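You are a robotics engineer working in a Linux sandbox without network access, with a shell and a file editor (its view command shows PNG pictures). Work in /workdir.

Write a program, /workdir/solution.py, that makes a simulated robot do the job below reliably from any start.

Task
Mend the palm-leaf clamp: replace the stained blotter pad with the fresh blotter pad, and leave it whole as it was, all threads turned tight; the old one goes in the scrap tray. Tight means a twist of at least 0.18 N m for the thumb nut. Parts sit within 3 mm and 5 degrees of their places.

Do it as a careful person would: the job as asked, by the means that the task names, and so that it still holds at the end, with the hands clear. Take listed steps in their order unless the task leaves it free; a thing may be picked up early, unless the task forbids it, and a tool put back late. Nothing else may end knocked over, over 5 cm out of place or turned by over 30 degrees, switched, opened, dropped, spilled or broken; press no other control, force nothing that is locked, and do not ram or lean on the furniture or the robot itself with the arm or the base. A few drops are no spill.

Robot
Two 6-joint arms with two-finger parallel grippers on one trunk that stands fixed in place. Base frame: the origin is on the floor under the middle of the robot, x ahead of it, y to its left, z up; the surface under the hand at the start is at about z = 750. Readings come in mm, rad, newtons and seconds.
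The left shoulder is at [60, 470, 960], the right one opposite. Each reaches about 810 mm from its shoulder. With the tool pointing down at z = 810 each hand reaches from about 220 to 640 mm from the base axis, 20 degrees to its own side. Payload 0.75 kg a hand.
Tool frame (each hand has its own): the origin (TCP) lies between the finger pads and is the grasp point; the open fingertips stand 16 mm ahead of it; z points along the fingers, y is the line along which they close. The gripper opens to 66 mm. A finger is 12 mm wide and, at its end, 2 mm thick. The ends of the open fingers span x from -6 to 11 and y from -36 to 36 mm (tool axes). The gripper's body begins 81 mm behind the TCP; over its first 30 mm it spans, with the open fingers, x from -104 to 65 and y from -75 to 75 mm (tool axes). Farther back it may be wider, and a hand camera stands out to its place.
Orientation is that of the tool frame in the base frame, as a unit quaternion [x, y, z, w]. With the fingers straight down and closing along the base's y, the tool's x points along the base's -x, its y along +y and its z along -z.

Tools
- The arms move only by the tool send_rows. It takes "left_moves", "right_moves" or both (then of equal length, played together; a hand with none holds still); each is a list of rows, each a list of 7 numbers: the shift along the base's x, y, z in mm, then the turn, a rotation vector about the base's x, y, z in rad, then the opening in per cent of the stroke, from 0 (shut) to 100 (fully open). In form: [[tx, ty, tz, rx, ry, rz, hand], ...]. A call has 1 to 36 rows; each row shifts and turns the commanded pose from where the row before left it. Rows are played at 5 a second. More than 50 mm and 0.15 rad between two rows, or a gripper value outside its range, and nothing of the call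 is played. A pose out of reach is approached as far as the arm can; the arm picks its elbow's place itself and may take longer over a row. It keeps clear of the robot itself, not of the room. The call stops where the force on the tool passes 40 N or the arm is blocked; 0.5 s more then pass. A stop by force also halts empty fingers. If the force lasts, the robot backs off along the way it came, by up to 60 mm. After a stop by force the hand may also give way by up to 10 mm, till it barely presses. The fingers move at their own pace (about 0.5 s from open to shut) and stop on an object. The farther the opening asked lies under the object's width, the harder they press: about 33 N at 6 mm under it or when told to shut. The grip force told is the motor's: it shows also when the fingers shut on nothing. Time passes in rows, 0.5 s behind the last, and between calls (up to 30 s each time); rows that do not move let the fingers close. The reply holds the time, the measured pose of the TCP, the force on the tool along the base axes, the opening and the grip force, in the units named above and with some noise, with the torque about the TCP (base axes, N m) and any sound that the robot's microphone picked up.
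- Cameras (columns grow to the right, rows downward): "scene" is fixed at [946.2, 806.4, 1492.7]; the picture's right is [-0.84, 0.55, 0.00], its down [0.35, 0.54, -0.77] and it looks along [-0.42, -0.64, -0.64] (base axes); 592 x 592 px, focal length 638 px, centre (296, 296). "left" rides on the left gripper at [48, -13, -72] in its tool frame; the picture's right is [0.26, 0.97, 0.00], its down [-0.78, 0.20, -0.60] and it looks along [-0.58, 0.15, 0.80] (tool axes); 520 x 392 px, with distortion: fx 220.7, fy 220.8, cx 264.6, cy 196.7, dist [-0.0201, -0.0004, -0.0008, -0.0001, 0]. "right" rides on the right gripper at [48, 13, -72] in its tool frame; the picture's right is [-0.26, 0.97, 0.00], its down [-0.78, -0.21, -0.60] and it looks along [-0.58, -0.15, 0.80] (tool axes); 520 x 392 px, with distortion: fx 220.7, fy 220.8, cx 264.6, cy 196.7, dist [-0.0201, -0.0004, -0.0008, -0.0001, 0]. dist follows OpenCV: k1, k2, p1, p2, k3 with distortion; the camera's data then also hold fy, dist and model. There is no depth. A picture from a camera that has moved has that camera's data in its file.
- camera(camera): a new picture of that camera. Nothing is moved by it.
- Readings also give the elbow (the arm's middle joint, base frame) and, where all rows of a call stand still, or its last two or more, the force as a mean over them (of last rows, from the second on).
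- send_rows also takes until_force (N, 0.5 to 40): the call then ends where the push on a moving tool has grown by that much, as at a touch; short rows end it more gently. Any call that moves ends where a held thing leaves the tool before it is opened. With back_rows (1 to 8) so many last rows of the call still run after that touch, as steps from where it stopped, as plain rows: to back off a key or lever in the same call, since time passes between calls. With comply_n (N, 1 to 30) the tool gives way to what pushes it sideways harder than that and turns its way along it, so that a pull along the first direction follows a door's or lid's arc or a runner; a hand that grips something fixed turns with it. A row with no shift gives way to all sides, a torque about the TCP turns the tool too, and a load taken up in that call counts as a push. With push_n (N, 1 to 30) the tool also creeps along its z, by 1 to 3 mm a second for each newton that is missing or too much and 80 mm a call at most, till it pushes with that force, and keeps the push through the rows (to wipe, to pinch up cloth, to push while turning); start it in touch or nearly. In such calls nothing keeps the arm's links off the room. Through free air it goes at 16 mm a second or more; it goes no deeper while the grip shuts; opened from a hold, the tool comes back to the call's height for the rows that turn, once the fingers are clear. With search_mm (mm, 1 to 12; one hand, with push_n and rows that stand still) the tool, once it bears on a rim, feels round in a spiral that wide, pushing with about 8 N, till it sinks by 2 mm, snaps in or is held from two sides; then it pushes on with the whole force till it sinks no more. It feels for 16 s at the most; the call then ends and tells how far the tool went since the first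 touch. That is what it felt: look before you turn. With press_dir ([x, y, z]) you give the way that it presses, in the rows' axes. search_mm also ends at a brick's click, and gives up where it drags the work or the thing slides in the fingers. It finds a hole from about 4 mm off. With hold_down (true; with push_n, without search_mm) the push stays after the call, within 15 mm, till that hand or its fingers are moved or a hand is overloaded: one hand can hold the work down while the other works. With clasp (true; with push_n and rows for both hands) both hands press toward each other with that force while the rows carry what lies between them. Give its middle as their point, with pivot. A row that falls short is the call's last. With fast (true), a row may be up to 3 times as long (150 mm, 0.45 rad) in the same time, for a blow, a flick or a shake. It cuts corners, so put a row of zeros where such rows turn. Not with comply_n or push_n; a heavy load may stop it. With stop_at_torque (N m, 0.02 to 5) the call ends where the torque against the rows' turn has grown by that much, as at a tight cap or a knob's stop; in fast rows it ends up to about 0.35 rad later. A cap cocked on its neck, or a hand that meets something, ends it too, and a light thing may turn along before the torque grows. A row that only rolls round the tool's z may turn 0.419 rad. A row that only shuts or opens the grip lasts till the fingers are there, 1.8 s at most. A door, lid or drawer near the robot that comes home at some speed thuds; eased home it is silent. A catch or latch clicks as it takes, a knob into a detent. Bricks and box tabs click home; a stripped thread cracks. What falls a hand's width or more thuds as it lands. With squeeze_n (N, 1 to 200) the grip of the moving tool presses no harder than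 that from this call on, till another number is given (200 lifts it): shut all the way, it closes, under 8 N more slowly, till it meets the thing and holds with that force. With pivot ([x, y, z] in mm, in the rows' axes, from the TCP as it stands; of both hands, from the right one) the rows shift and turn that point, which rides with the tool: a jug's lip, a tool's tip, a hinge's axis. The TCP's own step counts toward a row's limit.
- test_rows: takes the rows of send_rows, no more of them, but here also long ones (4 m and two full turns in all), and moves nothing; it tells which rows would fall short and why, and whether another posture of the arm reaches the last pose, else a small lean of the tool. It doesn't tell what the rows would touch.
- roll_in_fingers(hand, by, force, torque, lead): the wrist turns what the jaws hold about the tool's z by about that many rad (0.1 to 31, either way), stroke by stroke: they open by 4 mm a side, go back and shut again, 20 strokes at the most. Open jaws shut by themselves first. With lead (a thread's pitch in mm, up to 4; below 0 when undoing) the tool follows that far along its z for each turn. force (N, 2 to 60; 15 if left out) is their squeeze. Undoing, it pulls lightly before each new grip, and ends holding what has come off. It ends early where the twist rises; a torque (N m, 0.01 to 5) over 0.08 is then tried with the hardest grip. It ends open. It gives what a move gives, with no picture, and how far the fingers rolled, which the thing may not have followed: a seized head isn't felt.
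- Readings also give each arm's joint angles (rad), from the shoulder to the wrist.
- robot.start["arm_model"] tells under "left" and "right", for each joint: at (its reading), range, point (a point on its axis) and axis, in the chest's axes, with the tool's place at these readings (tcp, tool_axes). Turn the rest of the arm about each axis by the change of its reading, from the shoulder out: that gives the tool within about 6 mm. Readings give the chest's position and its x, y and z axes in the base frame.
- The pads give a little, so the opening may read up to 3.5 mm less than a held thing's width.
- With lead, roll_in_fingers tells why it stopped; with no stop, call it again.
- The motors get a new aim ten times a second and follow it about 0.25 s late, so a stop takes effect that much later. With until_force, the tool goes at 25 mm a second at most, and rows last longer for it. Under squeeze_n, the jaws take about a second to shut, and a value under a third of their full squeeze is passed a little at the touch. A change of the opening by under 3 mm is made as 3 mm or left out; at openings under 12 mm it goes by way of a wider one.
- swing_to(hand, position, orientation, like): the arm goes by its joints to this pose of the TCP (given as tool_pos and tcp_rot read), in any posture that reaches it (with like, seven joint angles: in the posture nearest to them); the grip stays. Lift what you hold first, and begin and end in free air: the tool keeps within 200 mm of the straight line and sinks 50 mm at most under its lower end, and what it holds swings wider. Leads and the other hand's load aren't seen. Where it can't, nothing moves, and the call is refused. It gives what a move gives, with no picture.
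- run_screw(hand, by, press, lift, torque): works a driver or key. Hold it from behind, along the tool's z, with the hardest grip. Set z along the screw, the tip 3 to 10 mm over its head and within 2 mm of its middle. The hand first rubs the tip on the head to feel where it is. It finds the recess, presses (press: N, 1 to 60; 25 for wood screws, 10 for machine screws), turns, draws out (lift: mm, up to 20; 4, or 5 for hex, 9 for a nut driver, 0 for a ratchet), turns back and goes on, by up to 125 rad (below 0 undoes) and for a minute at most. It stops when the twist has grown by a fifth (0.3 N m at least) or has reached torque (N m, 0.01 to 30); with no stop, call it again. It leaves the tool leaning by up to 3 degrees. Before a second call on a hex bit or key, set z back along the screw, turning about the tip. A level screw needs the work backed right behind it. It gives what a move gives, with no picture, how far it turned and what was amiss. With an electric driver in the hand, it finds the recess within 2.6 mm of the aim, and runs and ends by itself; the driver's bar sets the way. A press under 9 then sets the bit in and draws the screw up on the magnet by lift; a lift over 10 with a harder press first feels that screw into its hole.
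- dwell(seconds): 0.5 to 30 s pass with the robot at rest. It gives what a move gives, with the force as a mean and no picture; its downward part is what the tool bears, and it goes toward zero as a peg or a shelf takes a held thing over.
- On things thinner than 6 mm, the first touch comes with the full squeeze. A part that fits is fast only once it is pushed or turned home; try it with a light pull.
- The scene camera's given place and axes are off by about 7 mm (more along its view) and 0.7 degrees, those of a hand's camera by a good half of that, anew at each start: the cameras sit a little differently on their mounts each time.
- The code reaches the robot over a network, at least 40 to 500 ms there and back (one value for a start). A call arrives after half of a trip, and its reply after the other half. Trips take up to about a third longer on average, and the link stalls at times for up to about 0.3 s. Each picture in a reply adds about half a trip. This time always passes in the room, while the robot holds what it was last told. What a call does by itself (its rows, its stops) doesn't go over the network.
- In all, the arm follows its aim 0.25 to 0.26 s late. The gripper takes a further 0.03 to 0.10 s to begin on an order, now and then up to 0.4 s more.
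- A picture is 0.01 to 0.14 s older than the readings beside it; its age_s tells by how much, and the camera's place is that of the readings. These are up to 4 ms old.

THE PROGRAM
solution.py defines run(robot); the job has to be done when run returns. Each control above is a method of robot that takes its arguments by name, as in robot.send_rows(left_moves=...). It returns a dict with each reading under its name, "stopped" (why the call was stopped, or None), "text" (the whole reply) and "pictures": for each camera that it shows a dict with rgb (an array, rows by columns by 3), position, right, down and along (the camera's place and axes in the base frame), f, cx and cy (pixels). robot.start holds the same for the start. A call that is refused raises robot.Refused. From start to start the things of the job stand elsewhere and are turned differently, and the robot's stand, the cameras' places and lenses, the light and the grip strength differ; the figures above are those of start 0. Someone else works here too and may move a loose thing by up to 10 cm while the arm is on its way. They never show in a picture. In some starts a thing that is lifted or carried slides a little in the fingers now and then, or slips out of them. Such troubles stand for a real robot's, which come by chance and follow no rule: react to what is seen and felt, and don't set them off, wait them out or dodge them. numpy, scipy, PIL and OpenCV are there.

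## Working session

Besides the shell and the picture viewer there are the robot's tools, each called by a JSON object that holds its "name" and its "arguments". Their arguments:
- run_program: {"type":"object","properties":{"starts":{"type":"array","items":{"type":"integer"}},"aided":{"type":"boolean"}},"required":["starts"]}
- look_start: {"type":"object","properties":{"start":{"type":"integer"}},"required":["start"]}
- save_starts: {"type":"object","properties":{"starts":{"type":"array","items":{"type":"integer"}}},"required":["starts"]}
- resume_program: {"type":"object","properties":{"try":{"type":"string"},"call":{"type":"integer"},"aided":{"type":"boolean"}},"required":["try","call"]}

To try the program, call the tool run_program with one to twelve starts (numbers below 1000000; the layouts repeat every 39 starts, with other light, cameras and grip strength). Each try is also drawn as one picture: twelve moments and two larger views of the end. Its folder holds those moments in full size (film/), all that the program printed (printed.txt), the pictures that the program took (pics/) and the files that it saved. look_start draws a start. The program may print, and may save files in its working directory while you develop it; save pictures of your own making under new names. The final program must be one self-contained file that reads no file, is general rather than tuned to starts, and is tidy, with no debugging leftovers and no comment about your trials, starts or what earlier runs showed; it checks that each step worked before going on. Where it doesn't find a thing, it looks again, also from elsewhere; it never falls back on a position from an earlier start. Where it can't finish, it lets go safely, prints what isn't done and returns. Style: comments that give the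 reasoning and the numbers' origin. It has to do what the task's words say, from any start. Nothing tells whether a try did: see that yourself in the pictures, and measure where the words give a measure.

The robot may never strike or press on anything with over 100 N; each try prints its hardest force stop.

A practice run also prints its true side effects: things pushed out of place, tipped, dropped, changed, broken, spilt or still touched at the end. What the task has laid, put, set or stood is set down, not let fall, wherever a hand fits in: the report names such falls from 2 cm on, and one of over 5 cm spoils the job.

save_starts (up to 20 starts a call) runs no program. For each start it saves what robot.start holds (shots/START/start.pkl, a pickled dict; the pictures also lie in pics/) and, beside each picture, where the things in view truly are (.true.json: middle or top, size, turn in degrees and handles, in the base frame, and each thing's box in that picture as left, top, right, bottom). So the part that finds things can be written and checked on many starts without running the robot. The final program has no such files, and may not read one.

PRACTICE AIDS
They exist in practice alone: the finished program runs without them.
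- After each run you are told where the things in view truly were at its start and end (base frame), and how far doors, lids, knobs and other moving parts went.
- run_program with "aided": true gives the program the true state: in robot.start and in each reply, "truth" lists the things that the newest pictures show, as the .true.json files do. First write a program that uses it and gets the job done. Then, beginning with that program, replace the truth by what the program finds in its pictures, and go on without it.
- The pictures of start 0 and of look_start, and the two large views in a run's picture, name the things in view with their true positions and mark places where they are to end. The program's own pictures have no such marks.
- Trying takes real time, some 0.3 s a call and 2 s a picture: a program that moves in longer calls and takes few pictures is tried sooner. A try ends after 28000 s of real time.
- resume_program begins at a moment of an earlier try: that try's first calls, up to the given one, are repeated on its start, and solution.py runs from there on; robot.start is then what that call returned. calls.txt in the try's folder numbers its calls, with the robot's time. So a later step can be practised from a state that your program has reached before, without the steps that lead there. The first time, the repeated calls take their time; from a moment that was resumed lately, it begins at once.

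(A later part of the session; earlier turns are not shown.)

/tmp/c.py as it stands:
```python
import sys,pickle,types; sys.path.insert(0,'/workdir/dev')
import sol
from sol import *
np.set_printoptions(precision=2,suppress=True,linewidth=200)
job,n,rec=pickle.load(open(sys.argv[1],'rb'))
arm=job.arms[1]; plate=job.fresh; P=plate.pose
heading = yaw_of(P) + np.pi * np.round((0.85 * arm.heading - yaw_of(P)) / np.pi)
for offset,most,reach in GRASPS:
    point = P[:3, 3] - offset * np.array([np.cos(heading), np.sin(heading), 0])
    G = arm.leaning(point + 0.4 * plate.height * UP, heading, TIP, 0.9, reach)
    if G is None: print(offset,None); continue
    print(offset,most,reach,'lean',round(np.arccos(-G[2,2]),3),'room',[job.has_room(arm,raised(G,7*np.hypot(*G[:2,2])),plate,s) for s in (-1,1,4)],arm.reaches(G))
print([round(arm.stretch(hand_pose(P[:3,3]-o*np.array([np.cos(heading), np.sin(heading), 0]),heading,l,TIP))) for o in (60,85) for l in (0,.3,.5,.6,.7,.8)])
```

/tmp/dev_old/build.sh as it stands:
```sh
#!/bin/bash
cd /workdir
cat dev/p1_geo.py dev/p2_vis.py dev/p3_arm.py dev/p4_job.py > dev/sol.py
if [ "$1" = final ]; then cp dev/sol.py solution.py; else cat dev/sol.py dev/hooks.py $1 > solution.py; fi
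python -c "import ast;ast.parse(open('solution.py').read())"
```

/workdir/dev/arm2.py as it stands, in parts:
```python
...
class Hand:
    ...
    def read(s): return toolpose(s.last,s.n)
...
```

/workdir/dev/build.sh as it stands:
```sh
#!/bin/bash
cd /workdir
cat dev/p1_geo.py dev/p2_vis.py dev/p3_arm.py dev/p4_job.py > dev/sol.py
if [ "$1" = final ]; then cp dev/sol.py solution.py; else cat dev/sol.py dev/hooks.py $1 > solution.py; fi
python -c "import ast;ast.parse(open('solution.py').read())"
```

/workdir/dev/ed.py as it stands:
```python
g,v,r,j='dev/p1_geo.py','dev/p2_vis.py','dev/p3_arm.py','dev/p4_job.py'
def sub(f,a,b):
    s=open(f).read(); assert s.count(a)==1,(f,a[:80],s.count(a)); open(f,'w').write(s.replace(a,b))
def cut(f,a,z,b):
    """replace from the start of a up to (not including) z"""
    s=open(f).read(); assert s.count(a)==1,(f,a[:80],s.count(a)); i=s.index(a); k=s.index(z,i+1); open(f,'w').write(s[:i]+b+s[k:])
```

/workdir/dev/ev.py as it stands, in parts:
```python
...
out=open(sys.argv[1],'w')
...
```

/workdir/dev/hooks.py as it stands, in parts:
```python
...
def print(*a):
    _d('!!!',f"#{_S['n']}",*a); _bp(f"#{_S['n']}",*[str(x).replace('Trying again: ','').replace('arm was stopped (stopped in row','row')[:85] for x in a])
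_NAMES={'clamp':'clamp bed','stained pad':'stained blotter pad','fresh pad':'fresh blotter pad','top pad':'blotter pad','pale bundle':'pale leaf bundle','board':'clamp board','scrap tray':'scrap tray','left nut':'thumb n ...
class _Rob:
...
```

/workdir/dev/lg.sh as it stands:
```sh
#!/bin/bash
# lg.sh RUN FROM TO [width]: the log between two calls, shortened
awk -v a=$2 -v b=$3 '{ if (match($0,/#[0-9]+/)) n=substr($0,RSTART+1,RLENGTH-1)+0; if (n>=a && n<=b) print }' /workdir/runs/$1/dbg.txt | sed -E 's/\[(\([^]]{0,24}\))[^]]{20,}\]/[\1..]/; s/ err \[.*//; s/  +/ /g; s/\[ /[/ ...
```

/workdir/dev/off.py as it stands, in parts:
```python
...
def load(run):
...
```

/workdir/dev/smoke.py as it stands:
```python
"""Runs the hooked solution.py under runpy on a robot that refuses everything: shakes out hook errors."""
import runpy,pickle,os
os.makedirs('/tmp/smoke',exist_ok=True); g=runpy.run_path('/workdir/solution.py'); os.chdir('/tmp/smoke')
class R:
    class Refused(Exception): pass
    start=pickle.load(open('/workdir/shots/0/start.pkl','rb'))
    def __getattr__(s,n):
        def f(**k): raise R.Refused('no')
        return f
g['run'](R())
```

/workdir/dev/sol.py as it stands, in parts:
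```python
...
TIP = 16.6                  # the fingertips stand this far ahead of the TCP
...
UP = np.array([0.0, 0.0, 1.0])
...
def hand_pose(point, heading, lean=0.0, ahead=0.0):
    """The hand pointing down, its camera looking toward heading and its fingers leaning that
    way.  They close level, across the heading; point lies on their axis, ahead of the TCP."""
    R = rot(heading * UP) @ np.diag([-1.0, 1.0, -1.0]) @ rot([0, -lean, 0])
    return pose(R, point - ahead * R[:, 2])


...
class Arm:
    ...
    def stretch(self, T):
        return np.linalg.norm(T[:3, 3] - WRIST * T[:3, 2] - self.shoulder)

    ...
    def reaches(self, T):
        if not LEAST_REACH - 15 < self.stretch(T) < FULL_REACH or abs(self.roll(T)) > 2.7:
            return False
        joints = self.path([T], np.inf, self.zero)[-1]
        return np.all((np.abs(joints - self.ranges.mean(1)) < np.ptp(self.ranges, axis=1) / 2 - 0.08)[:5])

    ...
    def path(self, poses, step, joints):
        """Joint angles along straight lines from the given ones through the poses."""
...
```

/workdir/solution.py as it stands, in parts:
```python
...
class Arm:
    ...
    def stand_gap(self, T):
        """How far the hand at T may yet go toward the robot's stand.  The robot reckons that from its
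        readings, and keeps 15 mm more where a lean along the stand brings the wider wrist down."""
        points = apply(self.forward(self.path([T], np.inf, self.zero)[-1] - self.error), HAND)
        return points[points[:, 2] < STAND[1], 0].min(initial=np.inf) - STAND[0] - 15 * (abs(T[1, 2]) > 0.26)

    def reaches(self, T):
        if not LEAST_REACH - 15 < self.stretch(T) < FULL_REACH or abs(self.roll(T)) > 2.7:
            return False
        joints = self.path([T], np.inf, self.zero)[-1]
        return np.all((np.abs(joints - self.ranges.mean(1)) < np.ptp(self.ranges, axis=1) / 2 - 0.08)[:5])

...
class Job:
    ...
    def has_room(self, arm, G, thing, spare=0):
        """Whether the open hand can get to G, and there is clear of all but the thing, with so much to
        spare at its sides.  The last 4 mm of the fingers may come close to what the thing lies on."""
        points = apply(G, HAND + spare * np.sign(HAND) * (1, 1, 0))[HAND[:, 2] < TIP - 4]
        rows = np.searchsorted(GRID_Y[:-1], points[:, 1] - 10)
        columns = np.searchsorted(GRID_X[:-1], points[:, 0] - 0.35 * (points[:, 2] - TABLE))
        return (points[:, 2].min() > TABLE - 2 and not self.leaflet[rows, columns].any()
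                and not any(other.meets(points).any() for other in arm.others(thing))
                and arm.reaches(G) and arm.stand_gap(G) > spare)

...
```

```bash
cd /workdir && cat >> /tmp/c.py <<'EOF'
print(arm.shoulder, arm.ranges.T)
for o,l in ((85,.108),(85,.3),(85,.5),(60,.5),(60,.6),(20,.6),(100,0),(110,0)):
    G=hand_pose(P[:3,3]-o*np.array([np.cos(heading), np.sin(heading), 0])+4*UP,heading,l,TIP)
    print(o,l,round(arm.stretch(G)),arm.path([G],np.inf,arm.zero)[-1],arm.reaches(G))
EOF
python /tmp/c.py runs/043_start2351/ck_405.pkl | tail -11
```

```text
[602, 590, 586, 585, 586, 587, 596, 587, 585, 585, 586, 588]
[  59.9 -469.9  960. ] [[-3.05 -1.82  0.03 -3.05 -1.83 -3.05]
 [ 3.05  1.22  3.11  3.05  2.2   3.05]]
85 0.108 592 [ 0.28  1.15  0.63  0.11  1.35 -1.43] False
85 0.3 587 [ 0.22  1.12  0.7   0.31  1.3  -1.56] True
85 0.5 585 [ 0.15  1.14  0.73  0.52  1.3  -1.7 ] True
60 0.5 586 [ 0.19  1.15  0.71  0.52  1.29 -1.65] False
60 0.6 585 [ 0.16  1.16  0.72  0.63  1.29 -1.72] False
20 0.6 588 [ 0.23  1.18  0.68  0.63  1.27 -1.66] False
100 0 593 [ 0.3   1.16  0.6  -0.    1.38 -1.4 ] False
110 0 592 [ 0.28  1.14  0.63 -0.    1.37 -1.41] False
```

```bash
cd /workdir && grep -n "reaches(" dev/p[1-4]_*.py; cat > dev/drift.py <<'EOF'
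"""drift.py PREFIX: true bed pose at each sighting, printed where it changes"""
import sys,glob,pickle,re,types,numpy as np
for f in sorted(glob.glob(f'/workdir/runs/{sys.argv[1]}*/log.pkl')):
    L=pickle.load(open(f,'rb')); t=open(f.replace('log.pkl','dbg.txt')).read()
    marks=[(int(m[1]),m[2]+' '+m[3]) for m in re.finditer(r'\n#(\d+) t=\S+ (unscrew|start_thread|tighten|put_on_posts|take_plate) \[(.*)\]',t)]
    last=None;out=[];ln=0
    for e in L:
        b=[x for x in e['truth'] or [] if x['name']=='clamp bed' and 'centre' in x]
        if not b: continue
        c=np.r_[b[0]['centre'][:2],b[0]['yaw']]
        if last is None: first=c
        elif np.abs(c-last).max()>.4:
            m=[x for n,x in marks if n<e['n']][-1].replace("'",'').replace('left, ','L ').replace('right, ','R ')
            out.append(f"{ln}-{e['n']} {m} {' '.join(f'{v:g}' for v in c-first)}")
        last=c;ln=e['n']
    print(f.split('/')[-2],'|',' | '.join(out))
EOF
python dev/drift.py 043
```

```text
dev/p3_arm.py:125:    def reaches(self, T):
dev/p4_job.py:281:                and arm.reaches(G) and arm.stand_gap(G) > spare)
043_start2342 | 606-617 start_thread L right nut -5 1 -2
043_start2343 | 72-77 unscrew L left nut 0 1 0 | 519-525 tighten L left nut 0 2 0 | 600-611 start_thread L right nut -2 2 0
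043_start2345 | 235-244 unscrew L right nut 0 -1 0 | 531-541 start_thread L left nut -1 1 -1 | 637-649 start_thread L right nut -2 1 -1 | 671-676 tighten L right nut -2 2 -1
043_start2349 | 666-682 start_thread L right nut -3 0 -1
043_start2350 | 183-188 unscrew L right nut 0 -1 0 | 619-636 start_thread L right nut -2 -1 -1 | 658-664 tighten L right nut -2 0 -1
043_start2351 | 654-667 start_thread L left nut 0 -1 0 | 713-720 tighten L left nut 0 0 0 | 813-818 tighten L right nut -1 0 0 | 818-823 tighten L right nut -1 0 -1 | 858-863 tighten L right nut -1 1 -1
043_start2356 | 180-189 unscrew R right nut 0 1 0 | 490-500 start_thread L left nut 0 0 0 | 536-542 tighten L left nut 0 1 0
043_start2358 | 570-582 start_thread L left nut -1 1 -1 | 684-695 start_thread L right nut -1 1 0 | 779-784 tighten L right nut -1 1 -1
043_start2362 | 428-444 start_thread L left nut -2 0 1 | 517-522 tighten L left nut -2 1 1 | 588-599 start_thread R right nut -1 1 0 | 615-621 tighten R right nut -1 0 0 | 645-651 tighten R right nut -2 0 0 | 655-661 tighten R right nut -2 -1 0
043_start2369 | 576-585 start_thread L right nut 0 -1 0
043_start2372 | 491-500 start_thread L left nut -1 0 0 | 528-534 tighten L left nut -1 1 0 | 588-598 start_thread L right nut -1 0 0 | 618-624 tighten L right nut -1 1 0
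043_start2378 | 72-77 unscrew L left nut 0 1 0 | 259-270 unscrew L right nut -1 1 0 | 642-647 tighten L right nut -2 1 0
```

View /workdir/runs/043_start2342/film.png

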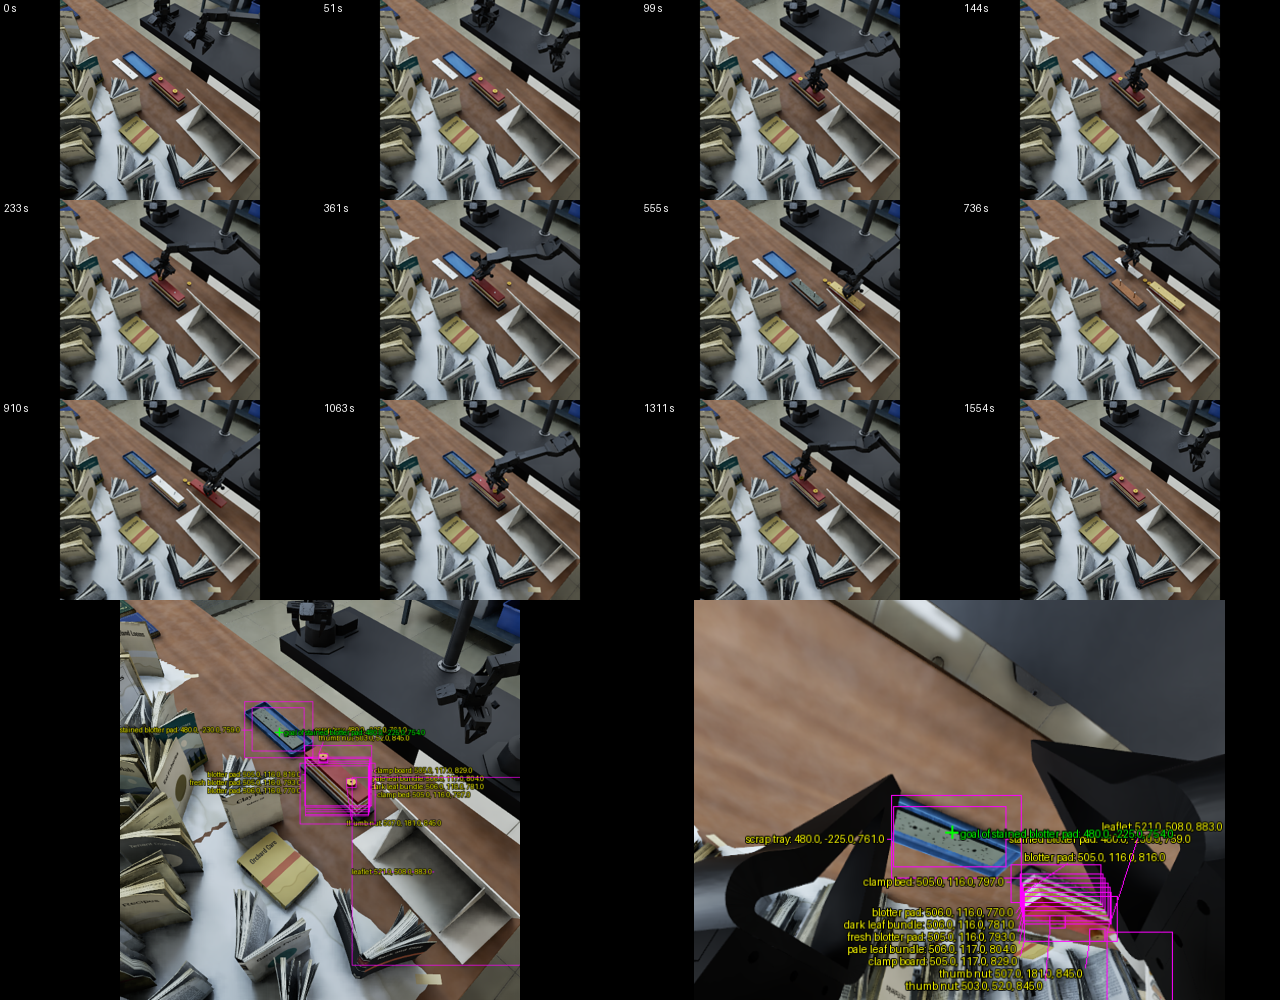

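```bash
cd /workdir && dev/lg.sh 043_start2342 600 640 150; echo; dev/lg.sh 043_start2349 664 684 150
```

```text
 #600 down l [341. 111. 774.] miss [0.1 0.5 -0.9] [0.3 -0. -0.1] F [-0.7, 2.1, -0.5] r 409
 #601 see l right nut [(1.0, 0)] OK [340.9 107.9 750.4] -1.9 true [339.0, 110.0, 758.0] 23.0 0
 #602 grip right nut gap 25.0 force 27.2 moved [-0.5 -0.5 0.2]
 #603 move* l [341. 111. 804.] miss [-0.5 0.2 -0.7] [0.1 -0.1 0.1] F [-0.2, -0.8, -7.2] r 411
 #604 hold right nut [(1.0, 0)] OK gap 25.0 moved [0.1 -0.1 0.3] [0. -0.1 -0. ] at [340.2 108.1 788.6] tilt [-0.1 -0.1] true [339.0, 110.0, 788.0] 23.
 #605 move l [507. 49. 886.] miss [-0.4 -0.4 -0.1] [-0.3 0. 0.1] F [-0.4, -0.3, 2.2] r 584
 #606 hold right nut [(1.0, 0)] OK gap 25.0 moved [0. -0.4 -0.3] [0.1 0.1 -0. ] at [510.6 48.8 871.6] tilt [-0.1 0.4] true [510.0, 50.0, 870.0] 115.0 
 #607 down l [506. 49. 871.] miss [-0.2 0. -4.6] [0. 0.2 0.3] F [7.3, -7.1, -0.2] r 581
 #608 down l [506. 49. 871.] miss [-1.5 -1.1 2.6] [-0.2 0. 0. ] F [0.3, -1.0, 0.1] r 581
 #609 down l [506. 49. 871.] miss [-0.4 -0.1 0.4] [-0.1 0.2 0.1] F [4.1, -5.1, 1.0] r 581
 #610 down* l [506. 49. 862.] miss [0.8 -0.6 5.4] [-0.3 -0.5 -0.3] F [-7.0, 6.9, 0.3] r 579
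 #611 sweep [-3.5 -5.8 5.8] [-0.3 -0.3 -0.5] F [-7.3, 4.7, 1.6] Mz 0.03 gap 25.0
 #612 move* l [507. 47. 869.] miss [0.6 0.9 -1. ] [0. -0. -0.2] F [-4.4, 3.8, -1.9] r 580
 #613 move* l [507. 47. 870.] miss [0.1 0.9 -1. ] [0.1 0.1 -0.2] F [-2.0, 2.9, -2.7] r 580
 #614 move* l [507. 47. 871.] miss [0.6 0.6 0.4] [0.1 0.1 -0.2] F [1.9, -1.7, -4.0] r 581
 #615 move* l [507. 47. 872.] miss [0.6 0.6 -0.3] [0. -0. -0.1] F [9.2, -6.3, -2.4] r 581
 pull True [0.6 0.6 3.7] grip 26.9
 #616 move l [507. 49. 886.] miss [0.7 0.5 2.7] [-0. -0.3 -0. ] F [0.9, -0.3, 1.9] r 584
 #617 hold right nut [(1.0, 0)] OK gap 25.0 moved [-0.3 0.4 -0.2] [-0.1 0.2 0. ] at [511.4 49.5 874.3] tilt [-0.5 0.4] true [511.0, 51.0, 872.0] 115.0
 #618 down l [507. 49. 871.] miss [-0.4 0.5 -3.1] [0.2 0.1 -0. ] F [5.6, -6.6, 0.2] r 581
 #619 down l [507. 49. 871.] miss [-0.4 -0.1 -2.2] [0.1 0.2 -0.2] F [8.4, -9.2, -0.5] r 581
 #620 down l [507. 49. 871.] miss [-0.9 -0.3 0.3] [-0. 0.2 -0.3] F [-2.0, 0.7, -1.4] r 581
 #621 down l [507. 49. 871.] miss [0.9 0.4 2.5] [-0.2 -0.2 0.1] F [-3.8, 4.1, -1.2] r 581
 #622 down l [507. 49. 871.] miss [-0.1 0.3 1. ] [-0.1 -0.1 0. ] F [-3.7, 6.3, -1.5] r 581
 #623 down* l [507. 49. 862.] miss [0.8 -1.5 5.5] [-0.1 -0.5 -0.2] F [7.0, -9.2, 6.5] r 579
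 #624 sweep [-2.1 -5. 5.4] [-0.4 -0.4 -0.3] F [-13.4, 8.6, 0.9] Mz 0.07 gap 25.0
 #625 move* l [508. 48. 869.] miss [0.7 0.3 0.5] [0.1 0. -0.2] F [-10.2, 7.8, -2.0] r 581
 #626 move* l [508. 48. 870.] miss [0.9 0. 0.6] [0.1 0.1 0.1] F [12.8, -9.7, -2.3] r 581
 #627 move* l [508. 48. 871.] miss [1.1 0.2 -1.4] [-0.1 -0.1 0.2] F [14.5, -12.2, -1.7] r 581
 #628 move* l [508. 48. 872.] miss [0. 0.8 -1.4] [0.2 0.3 -0. ] F [-1.4, 0.7, -4.9] r 581
 #629 move* l [508. 48. 873.] miss [0.5 1. -2. ] [0.3 -0. -0.1] F [14.7, -11.1, -2.0] r 582
 #630 move* l [508. 48. 874.] miss [0.1 0.5 -2.8] [0.3 -0. -0.1] F [10.7, -9.1, -2.2] r 582
 #631 move* l [508. 48. 875.] miss [-1.4 0. -2.9] [0.3 0.3 -0. ] F [0.9, -0.6, -5.0] r 582
 pull True [-1.4 0. 4.1] grip 27.8
 #632 move l [507. 49. 886.] miss [0.7 0.3 2.7] [-0. -0.3 -0.1] F [1.1, 0.0, 2.3] r 584
 #633 hold right nut [(1.0, 1)] OK gap 25.0 moved [0.4 -0.8 -1.6] [0.6 0.3 0. ] at [512.3 49.7 872.7] tilt [0.1 0.6] true [511.0, 50.0, 872.0] 115.0 1
 #634 down l [506. 49. 872.] miss [-0.2 -0.1 -2. ] [0.1 0.2 0.2] F [9.2, -7.7, -0.2] r 581
 #635 down l [506. 49. 872.] miss [0.3 0.2 -0.7] [0.1 0. 0.1] F [7.7, -7.3, 0.9] r 581
 #636 down* l [506. 49. 864.] miss [1. -1.2 4.3] [-0.1 -0.3 -0.2] F [9.0, -10.4, 6.0] r 579
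 #637 sweep [-0.1 -1.5 4.7] [-0.3 -0.4 -0.2] F [-11.4, 8.6, 0.5] Mz 0.06 gap 25.0
 #638 move* l [510. 52. 870.] miss [-0.2 -0.5 0.2] [0. -0. -0.1] F [3.2, -2.5, -1.2] r 579
 #639 move* l [510. 52. 871.] miss [-0.4 -0.3 -0.8] [-0.1 0. -0.3] F [10.7, -9.3, -1.6] r 580
 #640 move* l [510. 52. 872.] miss [-0.1 0.7 -1.3] [0.3 -0. -0.2] F [4.9, -2.8, -5.6] r 580

 #664 hold right nut [(1.0, 0)] OK gap 25.2 moved [-0.1 0.6 0.2] [-0. -0. -0.] at [329.2 100.8 789.5] tilt [-0. 0.2] true [341.0, 102.0, 788.0] -22.0 
 #665 move l [496. 48. 886.] miss [-1.7 -1.5 -1.8] [-0.1 0.1 -0.5] F [1.6, -1.0, 1.8] r 587
 #666 hold right nut [(1.0, 0)] OK gap 25.2 moved [0.3 -0.2 -0.2] [0.1 -0. -0. ] at [497.4 46.3 870. ] tilt [-0.1 0.2] true [509.0, 49.0, 868.0] 69.0 
 #667 down l [496. 47. 870.] miss [-0.9 -1. 0.2] [-0.2 0.2 -0.2] F [-9.1, 10.2, -1.2] r 584
 #668 down l [496. 47. 870.] miss [0.1 -0. -3.4] [0. 0.3 0.1] F [5.2, -7.0, 0.7] r 584
 #669 down l [496. 47. 870.] miss [-0.2 -0.3 -1.8] [0.1 0.3 0.1] F [-0.5, 1.7, -0.2] r 584
 #670 down l [496. 47. 870.] miss [-0.3 0.8 1.6] [0. -0.1 0.1] F [-9.5, 9.6, -1.2] r 584
 #671 down l [496. 47. 870.] miss [0.3 -0.3 1.6] [0.1 -0.3 -0.2] F [-3.8, 3.4, -0.8] r 584
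 #672 down* l [496. 47. 862.] miss [0.8 -0.2 5.8] [-0.1 -0.2 -0. ] F [2.1, -2.7, 8.9] r 583
 #673 sweep [-0.2 -1.1 5.8] [-0.6 -0.3 0.2] F [-13.5, 10.9, 2.4] Mz 0.05 gap 25.2
 #674 move* l [498. 49. 869.] miss [0.2 -0.2 -0.8] [-0. 0.2 -0.1] F [3.6, -1.3, 2.3] r 582
 #675 move* l [498. 49. 870.] miss [0.1 -0.1 -1.6] [0.1 0.1 -0.1] F [9.9, -9.0, -4.1] r 582
 #676 move* l [498. 49. 871.] miss [0. -0.1 -2.6] [0.1 0.1 -0.1] F [17.3, -14.2, -2.9] r 582
 #677 move* l [498. 49. 872.] miss [-3.1 -0.1 -3.4] [0.7 0.4 -0.4] F [-11.3, 9.2, -13.2] r 583
 #678 move* l [498. 49. 868.] miss [-3.8 -0.2 0.6] [0.5 0.6 -0.5] F [9.1, -8.3, 2.8] r 582
 pull False [-4. -0.2 0.6] grip 26.4
 #681 sweep [0.3 -1.1 1.8] [-0.3 -0.3 -0.2] F [-11.2, 12.1, -0.7] Mz -0.03 gap 49.1
 #682 see l right nut [(1.0, 0)] OK [495.2 47.8 842.1] 89.4 true [506.0, 50.0, 850.0] -21.0 0
 #683 down l [493. 48. 865.] miss [1.3 -0.4 1.5] [-0.1 -0.1 0.1] F [-1.0, 1.6, 0.3] r 581
 #684 see l right nut [(1.0, 0)] OK [495.3 47.5 842.1] 89.4 true [506.0, 50.0, 850.0] -21.0 0
```

```bash
cd /workdir && cat > /tmp/e3.py <<'EOF'
import sys; sys.path.insert(0,'dev')
from ed import *
sub(r,'''    def reaches(self, T):
''','''    def reaches(self, T, margin):
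        """Whether the arm gets to the pose with its joints so far short of their limits."""
''')
sub(r,'''np.ptp(self.ranges, axis=1) / 2 - 0.08)[:5])''','''np.ptp(self.ranges, axis=1) / 2 - margin)[:5])''')
sub(j,'''        spare at its sides.  The last 4 mm of the fingers may come close to what the thing lies on."""''',
'''        spare at its sides; a grasp that is under way is let off a little, with a spare below zero.
        The last 4 mm of the fingers may come close to what the thing lies on."""''')
sub(j,'''and arm.reaches(G) and arm.stand_gap(G) > spare)''','''and arm.reaches(G, 0.055 if spare < 0 else 0.08) and arm.stand_gap(G) > spare)''')
EOF
python /tmp/e3.py && dev/build.sh && python dev/smoke.py 2>&1 | tail -1; for s in 11 22; do (timeout 500 python dev/mock.py $s 2>&1 | grep -v "  put" | cut -c1-150 | tail -3) ; done; dev/build.sh final; awk 'length>122{print FILENAME":"FNR": "length}' solution.py; grep -c "DEV HOOKS" solution.py; mkdir -p bak15 && cp dev/p[1-4]_*.py solution.py bak15/
```

```text
END None
657 1258 812 {'left nut': np.float64(-0.2827432116353964), 'right nut': np.float64(-0.3005602738087528)} {'clamp': array([510., 165., 750.]), 'fresh p
523 954 708 {'left nut': np.float64(-0.28279705361823976), 'right nut': np.float64(-0.28254858430015756)} {'clamp': array([410., -35., 750.]), 'fresh 
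0
```

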